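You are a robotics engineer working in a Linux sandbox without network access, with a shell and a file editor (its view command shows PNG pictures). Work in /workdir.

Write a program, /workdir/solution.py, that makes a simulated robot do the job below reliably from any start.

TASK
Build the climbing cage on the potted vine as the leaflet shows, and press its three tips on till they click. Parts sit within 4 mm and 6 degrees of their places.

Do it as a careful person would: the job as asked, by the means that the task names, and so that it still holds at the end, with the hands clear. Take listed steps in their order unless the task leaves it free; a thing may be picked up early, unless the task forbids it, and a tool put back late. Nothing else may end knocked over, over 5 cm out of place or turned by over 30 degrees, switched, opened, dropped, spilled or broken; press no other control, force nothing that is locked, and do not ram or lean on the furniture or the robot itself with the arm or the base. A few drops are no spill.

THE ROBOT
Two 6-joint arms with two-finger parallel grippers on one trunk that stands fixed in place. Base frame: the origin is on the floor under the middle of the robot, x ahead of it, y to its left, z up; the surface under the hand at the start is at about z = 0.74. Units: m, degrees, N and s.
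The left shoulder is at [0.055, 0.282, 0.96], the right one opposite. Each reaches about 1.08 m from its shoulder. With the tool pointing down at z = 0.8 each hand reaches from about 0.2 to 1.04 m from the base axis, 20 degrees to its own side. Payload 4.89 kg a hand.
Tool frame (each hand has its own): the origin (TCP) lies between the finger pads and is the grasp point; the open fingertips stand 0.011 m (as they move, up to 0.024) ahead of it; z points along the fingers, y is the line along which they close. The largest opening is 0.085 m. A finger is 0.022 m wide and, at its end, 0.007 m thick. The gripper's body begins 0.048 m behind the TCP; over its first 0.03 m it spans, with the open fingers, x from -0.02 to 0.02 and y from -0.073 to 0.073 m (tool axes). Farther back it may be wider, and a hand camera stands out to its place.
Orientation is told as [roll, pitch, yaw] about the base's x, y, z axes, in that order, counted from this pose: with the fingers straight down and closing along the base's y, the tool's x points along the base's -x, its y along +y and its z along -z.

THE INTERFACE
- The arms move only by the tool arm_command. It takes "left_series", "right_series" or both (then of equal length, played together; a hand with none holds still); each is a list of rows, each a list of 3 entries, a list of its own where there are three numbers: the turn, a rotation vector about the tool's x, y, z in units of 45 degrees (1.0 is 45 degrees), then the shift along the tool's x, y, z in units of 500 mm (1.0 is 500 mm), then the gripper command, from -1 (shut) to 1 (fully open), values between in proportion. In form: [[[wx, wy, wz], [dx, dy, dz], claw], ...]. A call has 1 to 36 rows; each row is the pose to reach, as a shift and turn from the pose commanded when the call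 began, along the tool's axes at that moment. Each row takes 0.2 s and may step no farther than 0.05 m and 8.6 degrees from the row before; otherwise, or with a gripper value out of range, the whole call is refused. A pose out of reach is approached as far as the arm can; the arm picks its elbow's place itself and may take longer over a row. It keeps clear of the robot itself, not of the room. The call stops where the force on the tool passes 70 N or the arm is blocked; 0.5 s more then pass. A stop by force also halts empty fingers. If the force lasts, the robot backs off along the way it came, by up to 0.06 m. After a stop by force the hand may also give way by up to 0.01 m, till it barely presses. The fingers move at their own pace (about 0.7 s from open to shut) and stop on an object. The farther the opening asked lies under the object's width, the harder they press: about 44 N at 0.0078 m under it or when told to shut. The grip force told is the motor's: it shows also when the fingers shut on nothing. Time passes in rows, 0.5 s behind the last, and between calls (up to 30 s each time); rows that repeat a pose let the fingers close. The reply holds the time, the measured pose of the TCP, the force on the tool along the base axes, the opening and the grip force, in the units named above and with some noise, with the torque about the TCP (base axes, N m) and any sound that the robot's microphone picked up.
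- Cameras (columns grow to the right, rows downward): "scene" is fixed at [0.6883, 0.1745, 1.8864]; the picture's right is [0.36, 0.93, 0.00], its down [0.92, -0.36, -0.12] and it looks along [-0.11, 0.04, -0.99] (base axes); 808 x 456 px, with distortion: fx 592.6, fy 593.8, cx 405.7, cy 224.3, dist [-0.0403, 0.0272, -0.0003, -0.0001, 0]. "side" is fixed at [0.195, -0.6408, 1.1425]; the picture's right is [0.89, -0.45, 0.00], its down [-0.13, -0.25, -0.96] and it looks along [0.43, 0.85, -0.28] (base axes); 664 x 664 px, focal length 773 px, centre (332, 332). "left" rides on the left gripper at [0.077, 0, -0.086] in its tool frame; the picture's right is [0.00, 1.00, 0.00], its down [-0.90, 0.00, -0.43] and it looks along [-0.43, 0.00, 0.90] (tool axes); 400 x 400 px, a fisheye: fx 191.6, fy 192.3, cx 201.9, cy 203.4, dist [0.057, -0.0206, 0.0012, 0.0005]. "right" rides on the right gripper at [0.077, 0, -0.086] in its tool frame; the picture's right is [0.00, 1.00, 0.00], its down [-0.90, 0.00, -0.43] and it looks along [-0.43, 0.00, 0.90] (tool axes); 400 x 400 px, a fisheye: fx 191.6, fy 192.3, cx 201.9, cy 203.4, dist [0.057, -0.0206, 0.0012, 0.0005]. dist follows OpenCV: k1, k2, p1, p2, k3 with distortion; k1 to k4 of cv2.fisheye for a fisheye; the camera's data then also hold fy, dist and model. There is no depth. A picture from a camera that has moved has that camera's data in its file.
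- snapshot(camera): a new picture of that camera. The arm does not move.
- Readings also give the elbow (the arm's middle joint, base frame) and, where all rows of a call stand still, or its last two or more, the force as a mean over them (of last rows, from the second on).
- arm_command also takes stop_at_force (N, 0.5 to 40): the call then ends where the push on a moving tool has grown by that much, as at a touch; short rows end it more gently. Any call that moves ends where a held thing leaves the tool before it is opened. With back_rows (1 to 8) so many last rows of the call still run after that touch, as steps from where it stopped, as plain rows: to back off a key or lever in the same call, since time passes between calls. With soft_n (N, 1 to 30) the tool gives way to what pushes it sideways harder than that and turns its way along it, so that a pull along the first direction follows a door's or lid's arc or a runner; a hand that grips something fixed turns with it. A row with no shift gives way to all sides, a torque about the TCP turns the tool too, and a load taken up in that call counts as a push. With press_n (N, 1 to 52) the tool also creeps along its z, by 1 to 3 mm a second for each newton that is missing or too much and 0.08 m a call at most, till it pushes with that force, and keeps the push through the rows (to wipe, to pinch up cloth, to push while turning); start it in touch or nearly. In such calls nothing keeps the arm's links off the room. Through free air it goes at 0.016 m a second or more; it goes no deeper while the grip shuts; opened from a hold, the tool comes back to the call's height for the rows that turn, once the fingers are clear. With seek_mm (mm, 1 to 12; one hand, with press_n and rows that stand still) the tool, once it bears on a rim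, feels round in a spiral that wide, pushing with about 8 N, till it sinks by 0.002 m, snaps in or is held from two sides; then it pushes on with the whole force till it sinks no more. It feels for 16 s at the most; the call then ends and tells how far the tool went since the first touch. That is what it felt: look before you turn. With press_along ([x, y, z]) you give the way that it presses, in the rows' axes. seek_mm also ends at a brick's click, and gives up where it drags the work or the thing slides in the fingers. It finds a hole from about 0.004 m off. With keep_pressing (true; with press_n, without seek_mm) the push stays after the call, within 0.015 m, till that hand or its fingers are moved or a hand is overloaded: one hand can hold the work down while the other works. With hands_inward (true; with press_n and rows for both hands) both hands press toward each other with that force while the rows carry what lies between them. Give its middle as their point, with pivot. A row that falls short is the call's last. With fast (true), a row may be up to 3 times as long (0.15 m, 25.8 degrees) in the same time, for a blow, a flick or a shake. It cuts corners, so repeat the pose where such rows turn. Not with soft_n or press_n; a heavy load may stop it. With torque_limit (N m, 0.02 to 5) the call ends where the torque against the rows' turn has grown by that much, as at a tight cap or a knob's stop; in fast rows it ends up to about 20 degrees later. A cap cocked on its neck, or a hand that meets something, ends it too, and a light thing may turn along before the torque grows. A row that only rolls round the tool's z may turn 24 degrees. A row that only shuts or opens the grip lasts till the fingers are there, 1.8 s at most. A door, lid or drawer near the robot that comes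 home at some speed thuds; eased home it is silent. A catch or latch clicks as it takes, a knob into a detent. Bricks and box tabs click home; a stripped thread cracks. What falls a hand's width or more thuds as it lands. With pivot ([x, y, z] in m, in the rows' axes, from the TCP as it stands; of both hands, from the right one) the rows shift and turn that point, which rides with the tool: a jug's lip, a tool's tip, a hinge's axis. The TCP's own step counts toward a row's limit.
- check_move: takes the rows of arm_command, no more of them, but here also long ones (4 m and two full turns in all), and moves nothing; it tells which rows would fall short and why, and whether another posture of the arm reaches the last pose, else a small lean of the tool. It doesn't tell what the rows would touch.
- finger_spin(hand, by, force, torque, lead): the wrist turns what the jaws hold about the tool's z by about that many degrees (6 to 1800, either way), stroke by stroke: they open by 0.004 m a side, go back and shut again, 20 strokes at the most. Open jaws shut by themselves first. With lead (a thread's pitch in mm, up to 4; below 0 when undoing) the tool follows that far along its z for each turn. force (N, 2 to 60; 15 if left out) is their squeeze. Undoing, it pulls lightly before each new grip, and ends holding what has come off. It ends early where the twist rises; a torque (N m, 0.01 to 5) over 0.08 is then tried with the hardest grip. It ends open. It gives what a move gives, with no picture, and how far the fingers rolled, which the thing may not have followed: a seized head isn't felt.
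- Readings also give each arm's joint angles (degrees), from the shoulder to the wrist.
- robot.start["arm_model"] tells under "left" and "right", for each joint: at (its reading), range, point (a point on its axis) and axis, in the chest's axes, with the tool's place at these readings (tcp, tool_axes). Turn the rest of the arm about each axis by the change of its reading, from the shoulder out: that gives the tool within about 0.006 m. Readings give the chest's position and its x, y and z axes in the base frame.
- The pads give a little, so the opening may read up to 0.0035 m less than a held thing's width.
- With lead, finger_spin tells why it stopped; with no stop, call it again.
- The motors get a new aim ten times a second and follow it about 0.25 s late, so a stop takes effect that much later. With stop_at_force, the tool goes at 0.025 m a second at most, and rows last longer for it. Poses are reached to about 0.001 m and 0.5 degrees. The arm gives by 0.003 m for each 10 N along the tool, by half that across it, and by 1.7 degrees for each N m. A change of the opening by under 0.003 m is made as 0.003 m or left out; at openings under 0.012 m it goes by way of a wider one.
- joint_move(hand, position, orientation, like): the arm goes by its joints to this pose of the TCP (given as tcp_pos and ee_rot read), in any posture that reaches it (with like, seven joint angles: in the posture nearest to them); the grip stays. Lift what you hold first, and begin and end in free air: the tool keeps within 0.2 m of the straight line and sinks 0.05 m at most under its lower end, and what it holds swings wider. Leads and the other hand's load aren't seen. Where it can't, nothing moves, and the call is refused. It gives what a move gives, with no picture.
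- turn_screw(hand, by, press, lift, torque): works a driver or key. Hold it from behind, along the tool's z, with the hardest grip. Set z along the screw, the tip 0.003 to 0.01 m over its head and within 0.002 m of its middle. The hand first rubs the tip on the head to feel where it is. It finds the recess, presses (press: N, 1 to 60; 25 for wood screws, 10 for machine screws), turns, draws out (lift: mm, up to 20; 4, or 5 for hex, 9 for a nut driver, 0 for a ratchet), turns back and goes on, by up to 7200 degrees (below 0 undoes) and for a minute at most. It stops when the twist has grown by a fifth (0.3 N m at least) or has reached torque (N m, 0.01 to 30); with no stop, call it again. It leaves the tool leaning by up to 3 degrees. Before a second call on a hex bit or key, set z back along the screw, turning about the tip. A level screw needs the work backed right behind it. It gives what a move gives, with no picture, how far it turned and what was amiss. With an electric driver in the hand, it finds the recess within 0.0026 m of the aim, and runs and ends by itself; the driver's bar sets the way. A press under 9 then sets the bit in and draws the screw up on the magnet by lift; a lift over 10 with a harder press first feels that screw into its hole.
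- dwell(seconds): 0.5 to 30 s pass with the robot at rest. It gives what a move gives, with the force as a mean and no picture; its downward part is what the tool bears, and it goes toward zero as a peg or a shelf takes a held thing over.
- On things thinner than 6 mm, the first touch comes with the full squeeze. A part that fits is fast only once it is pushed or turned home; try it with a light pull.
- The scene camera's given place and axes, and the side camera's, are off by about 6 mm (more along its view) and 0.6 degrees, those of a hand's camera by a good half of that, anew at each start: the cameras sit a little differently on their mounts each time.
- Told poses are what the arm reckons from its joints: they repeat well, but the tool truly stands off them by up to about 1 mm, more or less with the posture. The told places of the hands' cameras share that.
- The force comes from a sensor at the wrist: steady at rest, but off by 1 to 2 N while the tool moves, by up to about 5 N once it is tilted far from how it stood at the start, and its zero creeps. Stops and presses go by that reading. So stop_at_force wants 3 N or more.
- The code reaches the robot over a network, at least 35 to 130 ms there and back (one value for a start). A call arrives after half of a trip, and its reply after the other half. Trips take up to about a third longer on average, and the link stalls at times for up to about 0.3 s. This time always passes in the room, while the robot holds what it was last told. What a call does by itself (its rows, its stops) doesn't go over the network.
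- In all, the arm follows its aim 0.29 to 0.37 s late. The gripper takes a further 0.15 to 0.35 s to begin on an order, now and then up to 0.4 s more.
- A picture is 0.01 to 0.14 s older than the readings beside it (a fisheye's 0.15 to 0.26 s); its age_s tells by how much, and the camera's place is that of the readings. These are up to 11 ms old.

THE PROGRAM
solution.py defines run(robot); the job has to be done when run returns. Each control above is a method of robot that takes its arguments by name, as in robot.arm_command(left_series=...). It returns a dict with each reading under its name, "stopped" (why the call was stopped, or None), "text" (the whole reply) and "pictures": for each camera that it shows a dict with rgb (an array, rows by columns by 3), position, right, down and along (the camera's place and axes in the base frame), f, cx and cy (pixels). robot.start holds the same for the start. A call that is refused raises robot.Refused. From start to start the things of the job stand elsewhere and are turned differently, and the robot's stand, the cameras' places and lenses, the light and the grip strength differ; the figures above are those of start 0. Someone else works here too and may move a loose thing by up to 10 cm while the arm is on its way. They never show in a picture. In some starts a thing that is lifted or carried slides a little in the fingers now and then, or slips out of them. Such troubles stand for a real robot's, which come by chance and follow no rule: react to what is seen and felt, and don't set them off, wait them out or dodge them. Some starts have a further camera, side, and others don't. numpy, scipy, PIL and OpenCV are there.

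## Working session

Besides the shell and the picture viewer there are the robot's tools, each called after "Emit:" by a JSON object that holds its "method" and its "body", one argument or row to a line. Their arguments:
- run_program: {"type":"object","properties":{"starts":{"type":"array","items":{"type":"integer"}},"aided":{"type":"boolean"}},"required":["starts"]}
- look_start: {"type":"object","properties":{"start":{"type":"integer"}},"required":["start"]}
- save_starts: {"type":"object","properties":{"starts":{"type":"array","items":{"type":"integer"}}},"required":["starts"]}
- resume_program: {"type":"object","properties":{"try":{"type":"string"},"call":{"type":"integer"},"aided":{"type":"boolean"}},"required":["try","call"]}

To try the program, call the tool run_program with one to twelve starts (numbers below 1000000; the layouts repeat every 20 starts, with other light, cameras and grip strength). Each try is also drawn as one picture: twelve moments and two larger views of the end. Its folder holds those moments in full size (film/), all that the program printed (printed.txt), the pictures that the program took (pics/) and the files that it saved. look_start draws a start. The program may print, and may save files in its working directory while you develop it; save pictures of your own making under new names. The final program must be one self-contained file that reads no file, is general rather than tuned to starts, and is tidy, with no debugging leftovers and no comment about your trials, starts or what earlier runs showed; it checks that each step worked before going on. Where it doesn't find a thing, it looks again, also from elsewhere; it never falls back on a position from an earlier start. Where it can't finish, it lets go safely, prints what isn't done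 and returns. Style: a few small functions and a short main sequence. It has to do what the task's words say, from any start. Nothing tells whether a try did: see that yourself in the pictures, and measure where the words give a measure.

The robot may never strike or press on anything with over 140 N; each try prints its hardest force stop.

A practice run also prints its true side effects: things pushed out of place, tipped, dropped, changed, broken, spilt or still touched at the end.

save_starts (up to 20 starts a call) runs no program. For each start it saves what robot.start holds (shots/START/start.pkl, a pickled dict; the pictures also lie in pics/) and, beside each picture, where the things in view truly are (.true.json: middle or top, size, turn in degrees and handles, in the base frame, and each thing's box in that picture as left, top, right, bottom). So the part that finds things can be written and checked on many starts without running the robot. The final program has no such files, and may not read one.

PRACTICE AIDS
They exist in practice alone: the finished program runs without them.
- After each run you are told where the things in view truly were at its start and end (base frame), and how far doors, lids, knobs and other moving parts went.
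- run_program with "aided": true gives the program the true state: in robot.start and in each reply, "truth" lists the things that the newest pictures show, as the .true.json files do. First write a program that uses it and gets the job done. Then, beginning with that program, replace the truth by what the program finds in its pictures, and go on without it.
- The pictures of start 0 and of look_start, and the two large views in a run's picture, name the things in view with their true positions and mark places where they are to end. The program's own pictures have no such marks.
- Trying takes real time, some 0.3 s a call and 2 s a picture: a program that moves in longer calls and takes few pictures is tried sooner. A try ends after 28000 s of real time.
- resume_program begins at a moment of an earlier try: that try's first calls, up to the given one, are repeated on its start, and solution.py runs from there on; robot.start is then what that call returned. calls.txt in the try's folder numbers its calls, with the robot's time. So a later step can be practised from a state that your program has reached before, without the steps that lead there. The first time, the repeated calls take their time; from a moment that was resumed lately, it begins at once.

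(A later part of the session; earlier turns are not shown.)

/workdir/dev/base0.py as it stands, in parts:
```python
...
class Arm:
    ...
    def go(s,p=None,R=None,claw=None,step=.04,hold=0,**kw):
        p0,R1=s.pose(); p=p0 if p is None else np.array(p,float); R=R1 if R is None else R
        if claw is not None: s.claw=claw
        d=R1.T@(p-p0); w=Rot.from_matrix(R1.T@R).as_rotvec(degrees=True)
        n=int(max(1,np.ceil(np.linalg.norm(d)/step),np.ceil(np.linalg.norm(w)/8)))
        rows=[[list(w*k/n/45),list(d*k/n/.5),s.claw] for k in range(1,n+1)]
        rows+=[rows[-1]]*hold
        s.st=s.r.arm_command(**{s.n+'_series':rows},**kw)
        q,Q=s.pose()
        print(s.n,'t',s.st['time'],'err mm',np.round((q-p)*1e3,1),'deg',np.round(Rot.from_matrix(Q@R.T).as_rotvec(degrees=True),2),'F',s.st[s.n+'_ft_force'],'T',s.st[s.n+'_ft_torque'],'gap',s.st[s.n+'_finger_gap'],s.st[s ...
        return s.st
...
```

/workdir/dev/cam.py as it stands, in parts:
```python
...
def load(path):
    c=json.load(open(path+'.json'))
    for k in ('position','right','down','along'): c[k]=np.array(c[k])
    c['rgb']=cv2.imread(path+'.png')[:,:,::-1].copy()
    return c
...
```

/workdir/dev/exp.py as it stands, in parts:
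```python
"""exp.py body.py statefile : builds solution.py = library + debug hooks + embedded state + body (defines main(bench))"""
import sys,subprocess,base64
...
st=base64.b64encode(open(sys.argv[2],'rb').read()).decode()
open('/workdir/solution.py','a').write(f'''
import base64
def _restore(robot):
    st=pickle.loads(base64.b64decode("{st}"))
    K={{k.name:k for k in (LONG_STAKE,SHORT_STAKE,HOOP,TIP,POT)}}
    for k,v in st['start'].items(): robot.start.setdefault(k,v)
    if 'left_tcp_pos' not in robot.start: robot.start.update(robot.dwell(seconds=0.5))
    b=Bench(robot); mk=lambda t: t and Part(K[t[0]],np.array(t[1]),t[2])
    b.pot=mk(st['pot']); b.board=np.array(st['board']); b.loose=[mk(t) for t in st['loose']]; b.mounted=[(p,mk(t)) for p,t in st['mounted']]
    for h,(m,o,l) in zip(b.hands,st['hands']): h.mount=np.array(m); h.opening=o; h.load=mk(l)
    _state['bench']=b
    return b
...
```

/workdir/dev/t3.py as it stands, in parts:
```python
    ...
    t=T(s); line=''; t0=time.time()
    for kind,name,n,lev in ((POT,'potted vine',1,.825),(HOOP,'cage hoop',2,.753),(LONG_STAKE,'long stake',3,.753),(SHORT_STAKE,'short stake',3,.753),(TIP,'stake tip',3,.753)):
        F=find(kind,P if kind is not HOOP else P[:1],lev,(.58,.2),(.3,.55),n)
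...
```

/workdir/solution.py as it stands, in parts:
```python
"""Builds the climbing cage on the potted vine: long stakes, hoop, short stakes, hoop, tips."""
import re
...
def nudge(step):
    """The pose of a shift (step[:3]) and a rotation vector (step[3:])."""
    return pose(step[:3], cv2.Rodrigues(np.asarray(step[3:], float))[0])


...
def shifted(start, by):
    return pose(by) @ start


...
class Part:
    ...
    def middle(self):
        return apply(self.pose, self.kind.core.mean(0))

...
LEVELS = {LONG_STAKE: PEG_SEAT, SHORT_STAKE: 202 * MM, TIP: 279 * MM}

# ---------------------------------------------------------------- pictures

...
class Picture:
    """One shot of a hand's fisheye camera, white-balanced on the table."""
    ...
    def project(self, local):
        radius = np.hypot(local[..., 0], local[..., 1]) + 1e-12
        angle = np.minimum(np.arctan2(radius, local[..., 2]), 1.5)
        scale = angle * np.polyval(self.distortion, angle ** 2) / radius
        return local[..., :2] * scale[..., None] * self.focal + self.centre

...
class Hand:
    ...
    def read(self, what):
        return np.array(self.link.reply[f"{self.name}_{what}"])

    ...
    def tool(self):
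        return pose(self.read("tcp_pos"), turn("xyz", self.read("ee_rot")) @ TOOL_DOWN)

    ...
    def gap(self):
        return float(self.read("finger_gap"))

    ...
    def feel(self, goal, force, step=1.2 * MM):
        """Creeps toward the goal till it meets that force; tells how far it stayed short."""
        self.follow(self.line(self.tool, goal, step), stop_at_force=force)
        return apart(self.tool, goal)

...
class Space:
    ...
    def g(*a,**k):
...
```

```bash
cd /workdir; cat > dev/fake.py <<'EOF'
"""fake.py layout [seed] : kinematic stand-in with synthetic pictures; smoke test only"""
import sys,os,json,pickle,time
import numpy as np, cv2
lay=int(sys.argv[1]); seed=int(sys.argv[2]) if len(sys.argv)>2 else 0; DROP=float(os.environ.get('DROP',0))
os.makedirs(f'/tmp/fake{lay}',exist_ok=True)
s0=pickle.load(open(f'/workdir/shots/{lay}/start.pkl','rb')); things={}
for c in ['scene','side','left','right']:
    for t in json.load(open(f'/workdir/shots/{lay}/pics/000_{c}.true.json'))['things']: things[(t['name'],tuple(t['centre']))]=t
os.chdir(f'/tmp/fake{lay}'); os.system('rm -f *.pkl')
S={}; exec(compile(open('/workdir/solution.py').read(),'solution.py','exec'),S); g=type('G',(),S); rng=np.random.default_rng(seed)
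pose,turn,apply,Part,spun,UP=(S[k] for k in 'pose turn apply Part spun UP'.split())
NOM=pose([.077,0,-.086],np.array([[0,1,0],[-.9026,0,-.4305],[-.4305,0,.9026]]).T)
COL={'long stake':(50,95,55),'hoop':(50,95,55),'potted vine':(50,95,55),'short stake':(150,170,80),'tip':(200,100,40)}
def lying(kind,xy,z=.74):
    if kind is g.HOOP: return pose([*xy,z])@spun(rng.uniform(0,360))
    return pose([*xy,z+kind.width/2],turn('yz',90,rng.uniform(0,360)))@pose(-kind.core.mean(0))
class Robot:
    class Refused(Exception): pass
    def __init__(s):
        s.t=0; s.parts=[]; s.held={}; s.heard=None; s.done=[]
        cs=lambda n:[np.array(k[1]) for k in things if k[0]==n]
        t=[t for k,t in things.items() if k[0]=='potted vine'][0]; yaw=[v for k,v in t.items() if 'yaw' in k or 'turn' in k][0]
        s.pot=Part(g.POT,pose([*t['centre'][:2],.74])@spun(yaw+90))
        a=cs('short stake')+[c-[.058,0,0] for c in cs('long stake')]; mid=np.array([np.median([c[0] for c in a]),(min(c[1] for c in a)+max(c[1] for c in a))/2,.749]); s.mid=mid
        for y in (-.062,0,.062): s.parts+=[Part(g.SHORT_STAKE,pose(mid+[0,y,0])),Part(g.LONG_STAKE,pose(mid+[.058,y,0]))]
        s.parts+=[Part(g.HOOP,lying(g.HOOP,c[:2],.749)) for c in cs('cage hoop')]
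        tips=cs('stake tip'); tips+=[mid+[-.12,.04*i,0] for i in range(3-len(tips))]
        s.parts+=[Part(g.TIP,lying(g.TIP,c[:2],s.floor(c,.012))) for c in tips]
        s.tool={h:pose(s0[h+'_tcp_pos'],turn('xyz',s0[h+'_ee_rot'])@g.TOOL_DOWN) for h in ('left','right')}; s.gap={'left':.085,'right':.085}
        s.start={**s0,**s.reply()}
    def floor(s,c,m=0): return .749 if (abs(c[:2]-s.mid[:2])<g.BOARD_HALF+m).all() else .74
    def reply(s,stopped=None):
        r={'time':round(s.t,1),'stopped':stopped,'text':f'heard: {s.heard}' if s.heard else ''}; s.heard=None
        for h,T in s.tool.items():
            r.update({h+'_tcp_pos':T[:3,3].tolist(),h+'_ee_rot':g.Rotation.from_matrix(T[:3,:3]@g.TOOL_DOWN).as_euler('xyz',degrees=True).tolist(),h+'_finger_gap':s.gap[h],h+'_ft_force':[0.,0,0],h+'_joint angles':[0.]*7})
        return r
    def dwell(s,seconds): s.t+=seconds+.5; return s.reply()
    def seat_of(s,p):
        for z in ([.19,.267] if p.kind is g.HOOP else [g.LEVELS[p.kind]]):
            for d in ([0*UP] if p.kind is g.HOOP else g.THIRDS):
                c=apply(s.pot.pose,.055*d+z*UP); e=p.pose[:3,3]-c
                if np.hypot(*e[:2])<.003 and -.01<e[2]<.02: return c
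    def arm_command(s,left_series=None,right_series=None,**o):
        h='left' if left_series else 'right'; rows=left_series or right_series; T0=s.tool[h].copy(); prev=np.eye(4); assert 1<=len(rows)<=36
        for w,d,c in rows:
            st=pose(np.array(d)*.5,g.Rotation.from_rotvec(np.array(w)*45,degrees=True).as_matrix()); e=np.linalg.inv(prev)@st; prev=st; s.t+=.2
            if np.linalg.norm(e[:3,3])>.05 or np.degrees(g.Rotation.from_matrix(e[:3,:3]).magnitude())>8.6 or abs(c)>1: raise s.Refused('row too long')
            s.tool[h]=T0@st; want=.085*(c+1)/2
            if h in s.held:
                p,rel=s.held[h]; p.pose=s.tool[h]@rel; c=s.seat_of(p)
                if want>s.gap[h]:
                    del s.held[h]; s.gap[h]=want
                    if c is not None: p.pose[:3,3]=c; s.done.append(p)
                elif c is not None and 'press_n' in o:
                    if p.pose[2,3]-c[2]>.002: s.heard='snap'
                    s.tool[h]=T0=g.shifted(s.tool[h],c-p.pose[:3,3]); p.pose=s.tool[h]@rel
                elif c is not None and 'stop_at_force' in o and p.pose[2,3]-c[2]<(.007 if p.kind is g.TIP else 0): return s.reply('force')
                elif c is None and rng.random()<DROP:
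                    xy=p.middle[:2]+rng.normal(0,.03,2); v=xy-s.pot.pose[:2,3]; xy=s.pot.pose[:2,3]+v*max(1,.16/np.linalg.norm(v))
                    p.pose=lying(p.kind,xy,s.floor(xy,.03)); del s.held[h]; s.gap[h]=want; s.heard='thud'; print('dropped',p.kind.name,xy); return s.reply('left the tool')
            else:
                s.gap[h]=want
                for p in s.parts:
                    q=apply(np.linalg.inv(s.tool[h])@p.pose,p.kind.core)
                    if want<.005 and ((abs(q[:,0])<.013)&(abs(q[:,1])<.008)&(abs(q[:,2]-.008)<.018)).any():
                        s.held[h]=(p,np.linalg.inv(s.tool[h])@p.pose); s.gap[h]=.028 if p.kind is g.TIP and abs(s.held[h][1][1,2])>.7 else p.kind.width
        s.t+=.7; return s.reply()
    def snapshot(s,camera):
        d=dict(s0['pictures'][camera]); F=s.tool[camera]@NOM; d.update(position=F[:3,3].copy(),right=F[:3,0],down=F[:3,1],along=F[:3,2]); F=F@g.nudge([.002,-.001,.003,.003,0,-.004])
        P=g.Picture.__new__(g.Picture); P.focal=np.array([d['f'],d['fy']]); P.centre=np.array([d['cx'],d['cy']]); P.distortion=np.r_[d['dist'][::-1],1]
        im=np.full((400,400,3),190,np.float32); Z=np.full((400,400),9,np.float32)
        for p in [s.pot]+s.parts:
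            q=apply(np.linalg.inv(F)@p.pose,p.kind.skin[:,:3]); ix=np.clip(np.round(P.project(q)).astype(int),0,399); z=np.full((400,400),9,np.float32); z[ix[:,1],ix[:,0]]=np.linalg.norm(q,axis=1)
            z=cv2.morphologyEx(z,cv2.MORPH_OPEN,np.ones((5,5),np.uint8)); m=z<Z; im[m]=COL[p.kind.name]; Z[m]=z[m]
        d['rgb']=np.clip(cv2.GaussianBlur(cv2.dilate(im,np.ones((1,1))),(0,0),.8)+rng.normal(0,2,im.shape),0,255).astype(np.uint8)
        return {'pictures':{camera:d},'text':''}
r=Robot(); S['run'](r); print('layout',lay,'done',len(r.done),'t',round(r.t))
EOF
python3 dev/fake.py 0 2>&1 | tail; tail -5 /tmp/fake0/log.txt | cut -c1-200
```

```text
troubles None heard ['snap', 'snap', 'snap'] mounted 11 cpu 99
layout 0 done 11 t 687
  t676.2 #442 r n1  at [ 559.8   96.6 1045.1] err [ 0. -0.  0.] F[0. 0. 0.] gap 30.0 j6 0 
  t678.3 #443 r n7  at [ 541.5   65.  1079.2] err [ 0. -0.  0.] F[0. 0. 0.] gap 30.0 j6 0 
 fit#67 [124, 125] [599.  156.8 740.4] 0.68/101 0.94/107 0.91/105 0.90/138 0.89/393 0.77/82 0.96/128 0.94/149 0.93/493 1.00/85 1.00/112 | tip [ 568.   111.2 1019.3] lean 0.2/-109 m0.96/130 moved [-0.2
  t683.0 #447 l n15  at [ 400.  510. 1080.] err [ 0. -0.  0.] F[0. 0. 0.] gap 20.0 j6 0 
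  t686.9 #448 r n16  at [ 400. -330. 1080.] err [-0.  0. -0.] F[0. 0. 0.] gap 30.0 j6 0 
```

Emit:
{"method": "run_program", "body": {
  "starts": [1,2,3,4,5,6,7,8,9,10,11,12],
  "aided": true
}}

```text
start 1: the program ran to its end; ended at 326 s after 176 calls; force stops 0; side effects: none; picture: runs/009_start1/film.png
truly, at the start (base frame, m): potted vine middle [0.59, 0.17, 0.825], turned -133.0 degrees; long stake middle [0.648, -0.008, 0.813], turned -90.0 degrees; long stake middle [0.648, -0.07, 0.813], turned -90.0 degrees; long stake middle [0.648, -0.132, 0.813], turned -90.0 degrees; cage hoop middle [0.556, 0.623, 0.755], turned 150.0 degrees; short stake middle [0.59, -0.008, 0.795], turned -90.0 degrees; short stake middle [0.59, -0.07, 0.795], turned -90.0 degrees; short stake middle [0.59, -0.132, 0.795], turned -90.0 degrees; cage hoop middle [0.551, 0.363, 0.755], turned -178.0 degrees; stake tip middle [0.498, 0.01, 0.757], turned 97.0 degrees; stake tip middle [0.548, -0.049, 0.759], turned -56.0 degrees; stake tip middle [0.596, 0.05, 0.75], turned -72.0 degrees; stake board middle [0.59, -0.07, 0.753], turned -90.0 degrees; hoop board middle [0.573, 0.472, 0.744], turned -91.0 degrees; tea towel middle [0.806, -0.232, 0.763], its own corners [[0.816, -0.094, 0.741], [0.737, -0.239, 0.741], [0.878, -0.34, 0.741], [0.884, -0.2, 0.752]], 23% lying open; yellow t-shirt middle [0.808, 0.074, 0.772], its own corners (two of the hem, then the upper outer ends) [[0.729, 0.07, 0.741], [0.801, 0.078, 0.741], [0.857, -0.024, 0.741], [0.753, 0.151, 0.741]], the middle of its top edge [0.892, 0.052, 0.745], 20% lying open
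truly, at the end (base frame, m): potted vine middle [0.59, 0.17, 0.825], turned -133.0 degrees; long stake middle [0.648, -0.008, 0.813], turned -90.0 degrees; long stake middle [0.648, -0.07, 0.813], turned -90.0 degrees; long stake middle [0.601, 0.224, 0.894], turned -30.0 degrees; cage hoop middle [0.556, 0.623, 0.755], turned 150.0 degrees; short stake middle [0.59, -0.008, 0.795], turned -90.0 degrees; short stake middle [0.59, -0.07, 0.795], turned -90.0 degrees; short stake middle [0.59, -0.132, 0.795], turned -90.0 degrees; cage hoop middle [0.551, 0.363, 0.755], turned -178.0 degrees; stake tip middle [0.498, 0.01, 0.757], turned 97.0 degrees; stake tip middle [0.548, -0.049, 0.759], turned -56.0 degrees; stake tip middle [0.596, 0.05, 0.75], turned -72.0 degrees; hoop board middle [0.573, 0.472, 0.744], turned -91.0 degrees
troubles ['#103 no long stake is to be seen', '#129 the long stake is not where it was', '#155 the long stake is not where it was'] heard None mounted 1 cpu 51

start 2: the program ran to its end; ended at 330 s after 178 calls; force stops 0; side effects: none; picture: runs/009_start2/film.png
truly, at the start (base frame, m): potted vine middle [0.587, 0.21, 0.825], turned 89.0 degrees; long stake middle [0.7, 0.055, 0.813], turned -92.0 degrees; long stake middle [0.698, -0.007, 0.813], turned -92.0 degrees; long stake middle [0.697, -0.069, 0.813], turned -92.0 degrees; cage hoop middle [0.669, 0.622, 0.755], turned -161.0 degrees; short stake middle [0.642, 0.056, 0.795], turned -92.0 degrees; short stake middle [0.64, -0.006, 0.795], turned -92.0 degrees; short stake middle [0.639, -0.068, 0.795], turned -92.0 degrees; cage hoop middle [0.644, 0.407, 0.755], turned -144.0 degrees; stake tip middle [0.538, -0.014, 0.75], turned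 111.0 degrees; stake tip middle [0.578, -0.086, 0.759], turned 43.0 degrees; stake tip middle [0.602, 0.079, 0.759], turned -87.0 degrees; hoop board middle [0.635, 0.511, 0.744], turned -92.0 degrees; cage leaflet middle [0.888, 0.48, 0.873], turned -97.0 degrees; stake board middle [0.64, -0.006, 0.753], turned -92.0 degrees; yellow t-shirt middle [0.858, 0.124, 0.772], its own corners (two of the hem, then the upper outer ends) [[0.779, 0.12, 0.741], [0.851, 0.128, 0.741], [0.907, 0.026, 0.741], [0.803, 0.201, 0.741]], the middle of its top edge [0.942, 0.102, 0.745], 20% lying open
truly, at the end (base frame, m): potted vine middle [0.587, 0.21, 0.825], turned 89.0 degrees; long stake middle [0.7, 0.055, 0.813], turned -92.0 degrees; long stake middle [0.698, -0.007, 0.813], turned -92.0 degrees; long stake middle [0.615, 0.257, 0.894], turned -46.0 degrees; cage hoop middle [0.669, 0.622, 0.755], turned -161.0 degrees; short stake middle [0.642, 0.056, 0.795], turned -92.0 degrees; short stake middle [0.64, -0.006, 0.795], turned -92.0 degrees; short stake middle [0.639, -0.068, 0.795], turned -92.0 degrees; cage hoop middle [0.644, 0.407, 0.755], turned -144.0 degrees; stake tip middle [0.538, -0.014, 0.75], turned 111.0 degrees; stake tip middle [0.578, -0.086, 0.759], turned 43.0 degrees; stake tip middle [0.602, 0.079, 0.759], turned -87.0 degrees; hoop board middle [0.635, 0.511, 0.744], turned -92.0 degrees
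troubles ['#105 no long stake is to be seen', '#131 the long stake is not where it was', '#157 the long stake is not where it was'] heard None mounted 1 cpu 49

start 3: the program ran to its end; ended at 780 s after 401 calls; force stops 0; side effects: none; picture: runs/009_start3/film.png
truly, at the start (base frame, m): potted vine middle [0.616, 0.251, 0.825], turned -40.0 degrees; long stake middle [0.748, 0.092, 0.813], turned -90.0 degrees; long stake middle [0.748, 0.03, 0.813], turned -90.0 degrees; long stake middle [0.748, -0.032, 0.813], turned -90.0 degrees; cage hoop middle [0.67, 0.652, 0.755], turned 114.0 degrees; short stake middle [0.69, 0.092, 0.795], turned -90.0 degrees; short stake middle [0.69, 0.03, 0.795], turned -90.0 degrees; short stake middle [0.69, -0.032, 0.795], turned -90.0 degrees; cage hoop middle [0.66, 0.462, 0.755], turned -55.0 degrees; stake tip middle [0.718, -0.086, 0.75], turned 86.0 degrees; stake tip middle [0.785, 0.001, 0.753], turned 96.0 degrees; stake tip middle [0.651, -0.034, 0.759], turned -105.0 degrees; hoop board middle [0.659, 0.577, 0.744], turned -82.0 degrees; stake board middle [0.69, 0.03, 0.753], turned -90.0 degrees; tea towel middle [0.906, -0.132, 0.763], its own corners [[0.916, 0.006, 0.741], [0.837, -0.139, 0.741], [0.978, -0.24, 0.741], [0.984, -0.1, 0.752]], 23% lying open; cage leaflet middle [0.957, 0.536, 0.873], turned -92.0 degrees
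truly, at the end (base frame, m): potted vine middle [0.616, 0.251, 0.825], turned -40.0 degrees; long stake middle [0.635, 0.199, 0.894], turned 2.0 degrees; long stake middle [0.561, 0.261, 0.894], turned -115.0 degrees; long stake middle [0.651, 0.293, 0.894], turned -56.0 degrees; cage hoop middle [0.619, 0.254, 1.013], turned 49.0 degrees; short stake middle [0.635, 0.2, 0.988], turned -65.0 degrees; short stake middle [0.562, 0.261, 0.988], turned -75.0 degrees; short stake middle [0.652, 0.293, 0.988], turned -63.0 degrees; cage hoop middle [0.617, 0.248, 0.936], turned -71.0 degrees; stake tip middle [0.718, -0.086, 0.75], turned 86.0 degrees; stake tip middle [0.785, 0.001, 0.753], turned 96.0 degrees; stake tip middle [0.651, -0.034, 0.759], turned -105.0 degrees; hoop board middle [0.659, 0.577, 0.744], turned -82.0 degrees
troubles ['#75 the long stake is not where it was', '#354 there is no room to take the tip', '#380 there is no room to take the tip'] heard None mounted 8 cpu 85

start 4: the program ran to its end; ended at 236 s after 124 calls; force stops 0; side effects: none; picture: runs/009_start4/film.png
truly, at the start (base frame, m): potted vine middle [0.482, 0.174, 0.825], turned 146.0 degrees; long stake middle [0.648, -0.008, 0.813], turned -90.0 degrees; long stake middle [0.648, -0.07, 0.813], turned -90.0 degrees; long stake middle [0.648, -0.132, 0.813], turned -90.0 degrees; cage hoop middle [0.572, 0.599, 0.755], turned -3.0 degrees; short stake middle [0.59, -0.008, 0.795], turned -90.0 degrees; short stake middle [0.59, -0.07, 0.795], turned -90.0 degrees; short stake middle [0.59, -0.132, 0.795], turned -90.0 degrees; cage hoop middle [0.563, 0.443, 0.755], turned -3.0 degrees; stake tip middle [0.619, 0.039, 0.752], turned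 -171.0 degrees; stake tip middle [0.526, -0.035, 0.759], turned -170.0 degrees; stake tip middle [0.693, 0.023, 0.75], turned 10.0 degrees; cage leaflet middle [0.848, 0.5, 0.873], turned -94.0 degrees; hoop board middle [0.569, 0.521, 0.744], turned -93.0 degrees; stake board middle [0.59, -0.07, 0.753], turned -90.0 degrees; yellow t-shirt middle [0.808, 0.074, 0.772], its own corners (two of the hem, then the upper outer ends) [[0.729, 0.07, 0.741], [0.801, 0.078, 0.741], [0.857, -0.024, 0.741], [0.753, 0.151, 0.741]], the middle of its top edge [0.892, 0.052, 0.745], 20% lying open
truly, at the end (base frame, m): potted vine middle [0.482, 0.174, 0.825], turned 146.0 degrees; long stake middle [0.648, -0.008, 0.813], turned -90.0 degrees; long stake middle [0.399, -0.282, 0.749], turned -86.0 degrees; long stake middle [0.536, 0.17, 0.894], turned -122.0 degrees; cage hoop middle [0.572, 0.599, 0.755], turned -3.0 degrees; short stake middle [0.59, -0.008, 0.795], turned -90.0 degrees; short stake middle [0.59, -0.07, 0.795], turned -90.0 degrees; short stake middle [0.59, -0.132, 0.795], turned -90.0 degrees; cage hoop middle [0.563, 0.443, 0.755], turned -3.0 degrees; stake tip middle [0.619, 0.039, 0.752], turned -171.0 degrees; stake tip middle [0.526, -0.035, 0.759], turned -170.0 degrees; stake tip middle [0.693, 0.023, 0.75], turned 10.0 degrees; stake board middle [0.59, -0.07, 0.753], turned -90.0 degrees; tea towel middle [0.806, -0.232, 0.763], its own corners [[0.816, -0.094, 0.741], [0.737, -0.239, 0.741], [0.878, -0.34, 0.741], [0.884, -0.2, 0.752]], 23% lying open
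EXC  not get there: stopped in row 7 (right hand): the held thing left the tool; the commanded pose is now the measured one

troubles ['#121 arm_command was refused: row 1 steps farther than a row can; nothing m', '#123 the right hand did not get there: stopped in row 7 (right hand): the h'] heard ['thud'] mounted 1 cpu 25

start 5: the program ran to its end; ended at 328 s after 174 calls; force stops 0; side effects: none; picture: runs/009_start5/film.png
truly, at the start (base frame, m): potted vine middle [0.603, 0.175, 0.825], turned -89.0 degrees; long stake middle [0.648, 0.042, 0.813], turned -90.0 degrees; long stake middle [0.648, -0.02, 0.813], turned -90.0 degrees; long stake middle [0.648, -0.082, 0.813], turned -90.0 degrees; cage hoop middle [0.59, 0.593, 0.755], turned 9.0 degrees; short stake middle [0.59, 0.042, 0.795], turned -90.0 degrees; short stake middle [0.59, -0.02, 0.795], turned -90.0 degrees; short stake middle [0.59, -0.082, 0.795], turned -90.0 degrees; cage hoop middle [0.576, 0.395, 0.755], turned -100.0 degrees; stake tip middle [0.703, -0.015, 0.75], turned -92.0 degrees; stake tip middle [0.478, -0.064, 0.75], turned 44.0 degrees; stake tip middle [0.557, -0.064, 0.759], turned 172.0 degrees; tea towel middle [0.806, -0.182, 0.763], its own corners [[0.816, -0.044, 0.741], [0.737, -0.189, 0.741], [0.878, -0.29, 0.741], [0.884, -0.15, 0.752]], 23% lying open; yellow t-shirt middle [0.808, 0.124, 0.772], its own corners (two of the hem, then the upper outer ends) [[0.729, 0.12, 0.741], [0.801, 0.128, 0.741], [0.857, 0.026, 0.741], [0.753, 0.201, 0.741]], the middle of its top edge [0.892, 0.102, 0.745], 20% lying open; stake board middle [0.59, -0.02, 0.753], turned -90.0 degrees; cage leaflet middle [0.846, 0.528, 0.873], turned -90.0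 degrees
truly, at the end (base frame, m): potted vine middle [0.603, 0.175, 0.825], turned -89.0 degrees; long stake middle [0.648, 0.042, 0.813], turned -90.0 degrees; long stake middle [0.648, -0.02, 0.813], turned -90.0 degrees; long stake middle [0.658, 0.176, 0.894], turned -114.0 degrees; cage hoop middle [0.59, 0.593, 0.755], turned 9.0 degrees; short stake middle [0.59, 0.042, 0.795], turned -90.0 degrees; short stake middle [0.59, -0.02, 0.795], turned -90.0 degrees; short stake middle [0.59, -0.082, 0.795], turned -90.0 degrees; cage hoop middle [0.576, 0.395, 0.755], turned -100.0 degrees; stake tip middle [0.703, -0.015, 0.75], turned -92.0 degrees; stake tip middle [0.478, -0.064, 0.75], turned 44.0 degrees; stake tip middle [0.557, -0.064, 0.759], turned 172.0 degrees; hoop board middle [0.604, 0.516, 0.744], turned -81.0 degrees
troubles ['#101 no long stake is to be seen', '#127 the long stake is not where it was', '#153 the long stake is not where it was'] heard None mounted 1 cpu 53

start 6: the program ran to its end; ended at 836 s after 454 calls; force stops 0; side effects: none; picture: runs/009_start6/film.png
truly, at the start (base frame, m): potted vine middle [0.481, 0.075, 0.825], turned 88.0 degrees; long stake middle [0.648, -0.058, 0.813], turned -90.0 degrees; long stake middle [0.648, -0.12, 0.813], turned -90.0 degrees; long stake middle [0.648, -0.182, 0.813], turned -90.0 degrees; cage hoop middle [0.536, 0.566, 0.753], turned -27.0 degrees; short stake middle [0.59, -0.058, 0.795], turned -90.0 degrees; short stake middle [0.59, -0.12, 0.795], turned -90.0 degrees; short stake middle [0.59, -0.182, 0.795], turned -90.0 degrees; cage hoop middle [0.605, 0.322, 0.755], turned 20.0 degrees; stake tip middle [0.532, -0.058, 0.763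], turned -90.0 degrees; stake tip middle [0.712, -0.214, 0.75], turned 167.0 degrees; stake tip middle [0.556, -0.17, 0.759], turned 13.0 degrees; tea towel middle [0.806, -0.282, 0.763], its own corners [[0.816, -0.143, 0.741], [0.737, -0.289, 0.741], [0.878, -0.389, 0.741], [0.884, -0.25, 0.752]], 23% lying open; cage leaflet middle [0.835, 0.419, 0.873], turned -92.0 degrees; hoop board middle [0.58, 0.415, 0.744], turned -90.0 degrees; stake board middle [0.59, -0.12, 0.753], turned -90.0 degrees
truly, at the end (base frame, m): potted vine middle [0.481, 0.076, 0.825], turned 87.0 degrees; long stake middle [0.427, 0.082, 0.894], turned -100.0 degrees; long stake middle [0.506, 0.029, 0.894], turned 20.0 degrees; long stake middle [0.513, 0.125, 0.894], turned -49.0 degrees; cage hoop middle [0.487, 0.08, 1.016], turned -68.0 degrees; short stake middle [0.431, 0.089, 0.99], turned -87.0 degrees; short stake middle [0.506, 0.033, 0.989], turned -69.0 degrees; short stake middle [0.514, 0.124, 0.99], turned -75.0 degrees; cage hoop middle [0.485, 0.078, 0.937], turned -64.0 degrees; stake tip middle [0.532, -0.057, 0.763], turned -90.0 degrees; stake tip middle [0.524, 0.13, 1.037], turned -40.0 degrees; stake tip middle [0.808, 0.11, 0.762], turned -120.0 degrees; stake board middle [0.59, -0.119, 0.753], turned -90.0 degrees; name plate middle [0.775, 0.34, 1.41], turned -90.0 degrees; yellow t-shirt middle [0.809, 0.026, 0.77], its own corners (two of the hem, then the upper outer ends) [[0.729, 0.02, 0.741], [0.801, 0.028, 0.741], [0.857, -0.074, 0.741], [0.753, 0.101, 0.741]], the middle of its top edge [0.892, 0.002, 0.745], 20% lying open
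EXC  not get there: stopped in row 7 (right hand): the held thing left the tool; the commanded pose is now the measured one

troubles ['#378 the right hand did not get there: None', "#453 the tip won't line up", '#454 the right hand did not get there: stopped in row 7 (right hand): the h'] heard ['snap', 'thud'] mounted 8 cpu 75

start 7: the program ran to its end; ended at 883 s after 488 calls; force stops 0; side effects: none; picture: runs/009_start7/film.png
truly, at the start (base frame, m): potted vine middle [0.54, 0.203, 0.825], turned 11.0 degrees; long stake middle [0.71, -0.002, 0.813], turned -87.0 degrees; long stake middle [0.713, -0.064, 0.813], turned -87.0 degrees; long stake middle [0.715, -0.126, 0.813], turned -87.0 degrees; cage hoop middle [0.625, 0.6, 0.755], turned 138.0 degrees; short stake middle [0.652, -0.005, 0.795], turned -87.0 degrees; short stake middle [0.655, -0.067, 0.795], turned -87.0 degrees; short stake middle [0.658, -0.129, 0.795], turned -87.0 degrees; cage hoop middle [0.644, 0.406, 0.755], turned 4.0 degrees; stake tip middle [0.701, 0.054, 0.75], turned -81.0 degrees; stake tip middle [0.554, 0.024, 0.75], turned 177.0 degrees; stake tip middle [0.575, -0.046, 0.759], turned 121.0 degrees; stake board middle [0.655, -0.067, 0.753], turned -87.0 degrees; hoop board middle [0.644, 0.474, 0.744], turned -92.0 degrees; cage leaflet middle [0.881, 0.426, 0.873], turned -90.0 degrees; tea towel middle [0.856, -0.232, 0.763], its own corners [[0.866, -0.094, 0.741], [0.787, -0.239, 0.741], [0.928, -0.34, 0.741], [0.934, -0.2, 0.752]], 23% lying open
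truly, at the end (base frame, m): potted vine middle [0.54, 0.203, 0.825], turned 11.0 degrees; long stake middle [0.498, 0.167, 0.894], turned -62.0 degrees; long stake middle [0.592, 0.185, 0.894], turned -103.0 degrees; long stake middle [0.529, 0.257, 0.894], turned -17.0 degrees; cage hoop middle [0.539, 0.207, 1.013], turned 101.0 degrees; short stake middle [0.498, 0.166, 0.988], turned -71.0 degrees; short stake middle [0.592, 0.185, 0.988], turned -75.0 degrees; short stake middle [0.529, 0.257, 0.988], turned -73.0 degrees; cage hoop middle [0.543, 0.201, 0.936], turned -19.0 degrees; stake tip middle [0.701, 0.054, 0.75], turned -81.0 degrees; stake tip middle [0.402, -0.299, 0.75], turned 90.0 degrees; stake tip middle [0.491, 0.214, 0.827], turned -77.0 degrees; hoop board middle [0.644, 0.474, 0.744], turned -92.0 degrees
troubles ['#361 the right hand did not get there: None', '#387 there is no room to take the tip', "#462 the tip won't line up"] heard ['snap', 'pop, thud'] mounted 8 cpu 94

start 8: the program ran to its end; ended at 847 s after 465 calls; force stops 0; side effects: none; picture: runs/009_start8/film.png
truly, at the start (base frame, m): potted vine middle [0.579, 0.227, 0.825], turned 160.0 degrees; long stake middle [0.648, 0.042, 0.813], turned -90.0 degrees; long stake middle [0.648, -0.02, 0.813], turned -90.0 degrees; long stake middle [0.648, -0.082, 0.813], turned -90.0 degrees; cage hoop middle [0.589, 0.631, 0.755], turned -120.0 degrees; short stake middle [0.59, 0.042, 0.795], turned -90.0 degrees; short stake middle [0.59, -0.02, 0.795], turned -90.0 degrees; short stake middle [0.59, -0.082, 0.795], turned -90.0 degrees; cage hoop middle [0.576, 0.428, 0.755], turned -179.0 degrees; stake tip middle [0.46, 0.029, 0.75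], turned -138.0 degrees; stake tip middle [0.532, -0.02, 0.763], turned -90.0 degrees; stake tip middle [0.479, -0.099, 0.75], turned 168.0 degrees; tea towel middle [0.806, -0.182, 0.763], its own corners [[0.816, -0.044, 0.741], [0.737, -0.189, 0.741], [0.878, -0.29, 0.741], [0.884, -0.15, 0.752]], 23% lying open; stake board middle [0.59, -0.02, 0.753], turned -90.0 degrees; hoop board middle [0.597, 0.494, 0.744], turned -88.0 degrees
truly, at the end (base frame, m): potted vine middle [0.496, 0.255, 0.825], turned 160.0 degrees; long stake middle [0.461, 0.297, 0.894], turned 8.0 degrees; long stake middle [0.478, 0.203, 0.894], turned -35.0 degrees; long stake middle [0.551, 0.264, 0.894], turned -92.0 degrees; cage hoop middle [0.497, 0.249, 1.014], turned -113.0 degrees; short stake middle [0.478, 0.203, 0.988], turned -67.0 degrees; short stake middle [0.455, 0.3, 0.989], turned -73.0 degrees; short stake middle [0.552, 0.261, 0.989], turned -82.0 degrees; cage hoop middle [0.493, 0.257, 0.936], turned 130.0 degrees; stake tip middle [0.46, 0.029, 0.75], turned -138.0 degrees; stake tip middle [0.422, -0.296, 0.75], turned -91.0 degrees; stake tip middle [0.721, 0.469, 0.753], turned 15.0 degrees; hoop board middle [0.597, 0.494, 0.744], turned -88.0 degrees
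troubles ['#130 no long stake is to be seen', '#383 the right hand did not get there: None', "#439 the tip won't line up"] heard ['snap', 'pop, thud'] mounted 8 cpu 84

start 9: the program ran to its end; ended at 104 s after 65 calls; force stops 0; side effects: none; picture: runs/009_start9/film.png
truly, at the start (base frame, m): potted vine middle [0.551, 0.208, 0.825], turned -50.0 degrees; long stake middle [0.648, 0.042, 0.813], turned -90.0 degrees; long stake middle [0.648, -0.02, 0.813], turned -90.0 degrees; long stake middle [0.648, -0.082, 0.813], turned -90.0 degrees; cage hoop middle [0.578, 0.567, 0.755], turned 63.0 degrees; short stake middle [0.59, 0.042, 0.795], turned -90.0 degrees; short stake middle [0.59, -0.02, 0.795], turned -90.0 degrees; short stake middle [0.59, -0.082, 0.795], turned -90.0 degrees; cage hoop middle [0.534, 0.401, 0.755], turned -11.0 degrees; stake tip middle [0.522, 0.053, 0.759], turned 10.0 degrees; stake tip middle [0.527, -0.054, 0.759], turned 104.0 degrees; stake tip middle [0.54, -0.15, 0.75], turned 54.0 degrees; hoop board middle [0.593, 0.502, 0.744], turned -95.0 degrees; stake board middle [0.59, -0.02, 0.753], turned -90.0 degrees; cage leaflet middle [0.854, 0.518, 0.873], turned -92.0 degrees; tea towel middle [0.806, -0.182, 0.763], its own corners [[0.816, -0.044, 0.741], [0.737, -0.189, 0.741], [0.878, -0.29, 0.741], [0.884, -0.15, 0.752]], 23% lying open
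truly, at the end (base frame, m): potted vine middle [0.551, 0.208, 0.825], turned -50.0 degrees; long stake middle [0.648, 0.042, 0.813], turned -90.0 degrees; long stake middle [0.648, -0.02, 0.813], turned -90.0 degrees; long stake middle [0.648, -0.082, 0.813], turned -90.0 degrees; cage hoop middle [0.578, 0.567, 0.755], turned 63.0 degrees; short stake middle [0.59, 0.042, 0.795], turned -90.0 degrees; short stake middle [0.59, -0.02, 0.795], turned -90.0 degrees; short stake middle [0.59, -0.082, 0.795], turned -90.0 degrees; cage hoop middle [0.534, 0.401, 0.755], turned -11.0 degrees; stake tip middle [0.522, 0.053, 0.759], turned 10.0 degrees; stake tip middle [0.527, -0.054, 0.759], turned 104.0 degrees; stake tip middle [0.54, -0.15, 0.75], turned 54.0 degrees; stake board middle [0.59, -0.02, 0.753], turned -90.0 degrees; yellow t-shirt middle [0.808, 0.124, 0.772], its own corners (two of the hem, then the upper outer ends) [[0.729, 0.12, 0.741], [0.801, 0.128, 0.741], [0.857, 0.026, 0.741], [0.753, 0.201, 0.741]], the middle of its top edge [0.892, 0.102, 0.745], 20% lying open; tea towel middle [0.806, -0.182, 0.763], its own corners [[0.816, -0.044, 0.741], [0.737, -0.189, 0.741], [0.878, -0.29, 0.741], [0.884, -0.15, 0.752]], 23% lying open; hoop board middle [0.593, 0.502, 0.744], turned -95.0 degrees
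  return _methods._mean(a, axis=axis, dtype=dtype,
  ret = ret.dtype.type(ret / rcount)
EXC  spun(bearing(long - short))
                                     ~~~~^^^
IndexError: invalid index to scalar variable.

troubles None heard None mounted 0 cpu 12

start 10: the program ran to its end; ended at 946 s after 504 calls; force stops 0; side effects: none; picture: runs/009_start10/film.png
truly, at the start (base frame, m): potted vine middle [0.608, 0.122, 0.825], turned 3.0 degrees; long stake middle [0.658, -0.065, 0.813], turned -94.0 degrees; long stake middle [0.654, -0.127, 0.813], turned -94.0 degrees; long stake middle [0.65, -0.189, 0.813], turned -94.0 degrees; cage hoop middle [0.597, 0.495, 0.755], turned 177.0 degrees; short stake middle [0.6, -0.061, 0.795], turned -94.0 degrees; short stake middle [0.596, -0.123, 0.795], turned -94.0 degrees; short stake middle [0.592, -0.185, 0.795], turned -94.0 degrees; cage hoop middle [0.526, 0.314, 0.755], turned 109.0 degrees; stake tip middle [0.525, -0.033, 0.759], turned 34.0 degrees; stake tip middle [0.557, -0.081, 0.759], turned -156.0 degrees; stake tip middle [0.468, -0.098, 0.75], turned -36.0 degrees; stake board middle [0.596, -0.123, 0.753], turned -94.0 degrees; tea towel middle [0.806, -0.282, 0.763], its own corners [[0.816, -0.144, 0.741], [0.737, -0.289, 0.741], [0.878, -0.39, 0.741], [0.884, -0.25, 0.752]], 23% lying open; rack rail middle [0.805, 0.025, 1.386], turned -90.0 degrees; hoop board middle [0.576, 0.394, 0.744], turned -97.0 degrees
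truly, at the end (base frame, m): potted vine middle [0.532, 0.118, 0.825], turned 5.0 degrees; long stake middle [0.486, 0.087, 0.894], turned -74.0 degrees; long stake middle [0.582, 0.095, 0.894], turned 44.0 degrees; long stake middle [0.527, 0.173, 0.894], turned -15.0 degrees; cage hoop middle [0.531, 0.121, 1.013], turned 95.0 degrees; short stake middle [0.486, 0.087, 0.988], turned -63.0 degrees; short stake middle [0.582, 0.095, 0.988], turned -79.0 degrees; short stake middle [0.526, 0.173, 0.988], turned -127.0 degrees; cage hoop middle [0.531, 0.121, 0.936], turned 95.0 degrees; stake tip middle [0.525, -0.034, 0.759], turned 34.0 degrees; stake tip middle [0.557, -0.081, 0.759], turned -156.0 degrees; stake tip middle [0.402, -0.3, 0.75], turned -90.0 degrees; hoop board middle [0.576, 0.394, 0.744], turned -97.0 degrees; stake board middle [0.596, -0.123, 0.753], turned -94.0 degrees
troubles ['#80 the long stake is not where it was', '#409 there is no room to take the tip', '#483 there is no room to take the tip'] heard None mounted 8 cpu 103

start 11: the program ran to its end; ended at 103 s after 62 calls; force stops 0; side effects: none; picture: runs/009_start11/film.png
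truly, at the start (base frame, m): potted vine middle [0.506, 0.232, 0.825], turned -55.0 degrees; long stake middle [0.648, 0.042, 0.813], turned -90.0 degrees; long stake middle [0.648, -0.02, 0.813], turned -90.0 degrees; long stake middle [0.648, -0.082, 0.813], turned -90.0 degrees; cage hoop middle [0.609, 0.634, 0.755], turned 0.0 degrees; short stake middle [0.59, 0.042, 0.795], turned -90.0 degrees; short stake middle [0.59, -0.02, 0.795], turned -90.0 degrees; short stake middle [0.59, -0.082, 0.795], turned -90.0 degrees; cage hoop middle [0.531, 0.452, 0.755], turned -82.0 degrees; stake tip middle [0.558, 0.029, 0.759], turned 80.0 degrees; stake tip middle [0.531, 0.09, 0.75], turned 84.0 degrees; stake tip middle [0.607, -0.128, 0.752], turned -12.0 degrees; stake board middle [0.59, -0.02, 0.753], turned -90.0 degrees; tea towel middle [0.806, -0.182, 0.763], its own corners [[0.816, -0.044, 0.741], [0.737, -0.189, 0.741], [0.878, -0.29, 0.741], [0.884, -0.15, 0.752]], 23% lying open; rack rail middle [0.805, 0.125, 1.386], turned -90.0 degrees; cage leaflet middle [0.848, 0.474, 0.873], turned -94.0 degrees
truly, at the end (base frame, m): potted vine middle [0.506, 0.232, 0.825], turned -55.0 degrees; long stake middle [0.648, 0.042, 0.813], turned -90.0 degrees; long stake middle [0.648, -0.02, 0.813], turned -90.0 degrees; long stake middle [0.648, -0.082, 0.813], turned -90.0 degrees; cage hoop middle [0.609, 0.634, 0.755], turned 0.0 degrees; short stake middle [0.59, 0.042, 0.795], turned -90.0 degrees; short stake middle [0.59, -0.02, 0.795], turned -90.0 degrees; short stake middle [0.59, -0.082, 0.795], turned -90.0 degrees; cage hoop middle [0.531, 0.452, 0.755], turned -82.0 degrees; stake tip middle [0.558, 0.029, 0.759], turned 80.0 degrees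; stake tip middle [0.531, 0.09, 0.75], turned 84.0 degrees; stake tip middle [0.607, -0.128, 0.752], turned -12.0 degrees; stake board middle [0.59, -0.02, 0.753], turned -90.0 degrees; yellow t-shirt middle [0.808, 0.124, 0.772], its own corners (two of the hem, then the upper outer ends) [[0.729, 0.12, 0.741], [0.801, 0.128, 0.741], [0.857, 0.026, 0.741], [0.753, 0.201, 0.741]], the middle of its top edge [0.892, 0.102, 0.745], 20% lying open; tea towel middle [0.806, -0.182, 0.763], its own corners [[0.816, -0.044, 0.741], [0.737, -0.189, 0.741], [0.878, -0.29, 0.741], [0.884, -0.15, 0.752]], 23% lying open; hoop board middle [0.578, 0.527, 0.744], turned -89.0 degrees
  return _methods._mean(a, axis=axis, dtype=dtype,
  ret = ret.dtype.type(ret / rcount)
EXC  spun(bearing(long - short))
                                     ~~~~^^^
IndexError: invalid index to scalar variable.

troubles None heard None mounted 0 cpu 13

start 12: the program ran to its end; ended at 851 s after 469 calls; force stops 0; side effects: none; picture: runs/009_start12/film.png
truly, at the start (base frame, m): potted vine middle [0.57, 0.218, 0.825], turned 21.0 degrees; long stake middle [0.688, 0.052, 0.813], turned -86.0 degrees; long stake middle [0.692, -0.01, 0.813], turned -86.0 degrees; long stake middle [0.696, -0.072, 0.813], turned -86.0 degrees; cage hoop middle [0.657, 0.633, 0.755], turned -78.0 degrees; short stake middle [0.63, 0.048, 0.795], turned -86.0 degrees; short stake middle [0.634, -0.014, 0.795], turned -86.0 degrees; short stake middle [0.638, -0.076, 0.795], turned -86.0 degrees; cage hoop middle [0.585, 0.438, 0.755], turned 8.0 degrees; stake tip middle [0.582, -0.122, 0.753], turned 7.0 degrees; stake tip middle [0.558, 0.09, 0.75], turned -99.0 degrees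; stake tip middle [0.561, -0.019, 0.759], turned -118.0 degrees; hoop board middle [0.623, 0.511, 0.744], turned -89.0 degrees; cage leaflet middle [0.886, 0.512, 0.873], turned -96.0 degrees; name plate middle [0.825, 0.44, 1.41], turned -90.0 degrees; bored cork middle [0.875, 0.413, 1.4], turned -90.0 degrees
truly, at the end (base frame, m): potted vine middle [0.571, 0.217, 0.825], turned 28.0 degrees; long stake middle [0.541, 0.17, 0.894], turned -59.0 degrees; long stake middle [0.625, 0.214, 0.894], turned -107.0 degrees; long stake middle [0.545, 0.265, 0.894], turned 3.0 degrees; cage hoop middle [0.691, 0.492, 0.765], turned 170.0 degrees; short stake middle [0.646, 0.398, 0.757], turned 149.0 degrees; short stake middle [0.708, 0.449, 0.799], turned 143.0 degrees; short stake middle [0.711, 0.501, 0.748], turned -6.0 degrees; cage hoop middle [0.574, 0.216, 0.936], turned -2.0 degrees; stake tip middle [0.716, 0.432, 0.754], turned -46.0 degrees; stake tip middle [0.558, 0.09, 0.75], turned -99.0 degrees; stake tip middle [0.414, -0.296, 0.75], turned 88.0 degrees; hoop board middle [0.623, 0.511, 0.744], turned -89.0 degrees
troubles ['#360 the right hand did not get there: None', "#417 the tip won't line up", '#448 there is no room to take the tip'] heard ['snap', 'thud, thud'] mounted 8 cpu 96
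```

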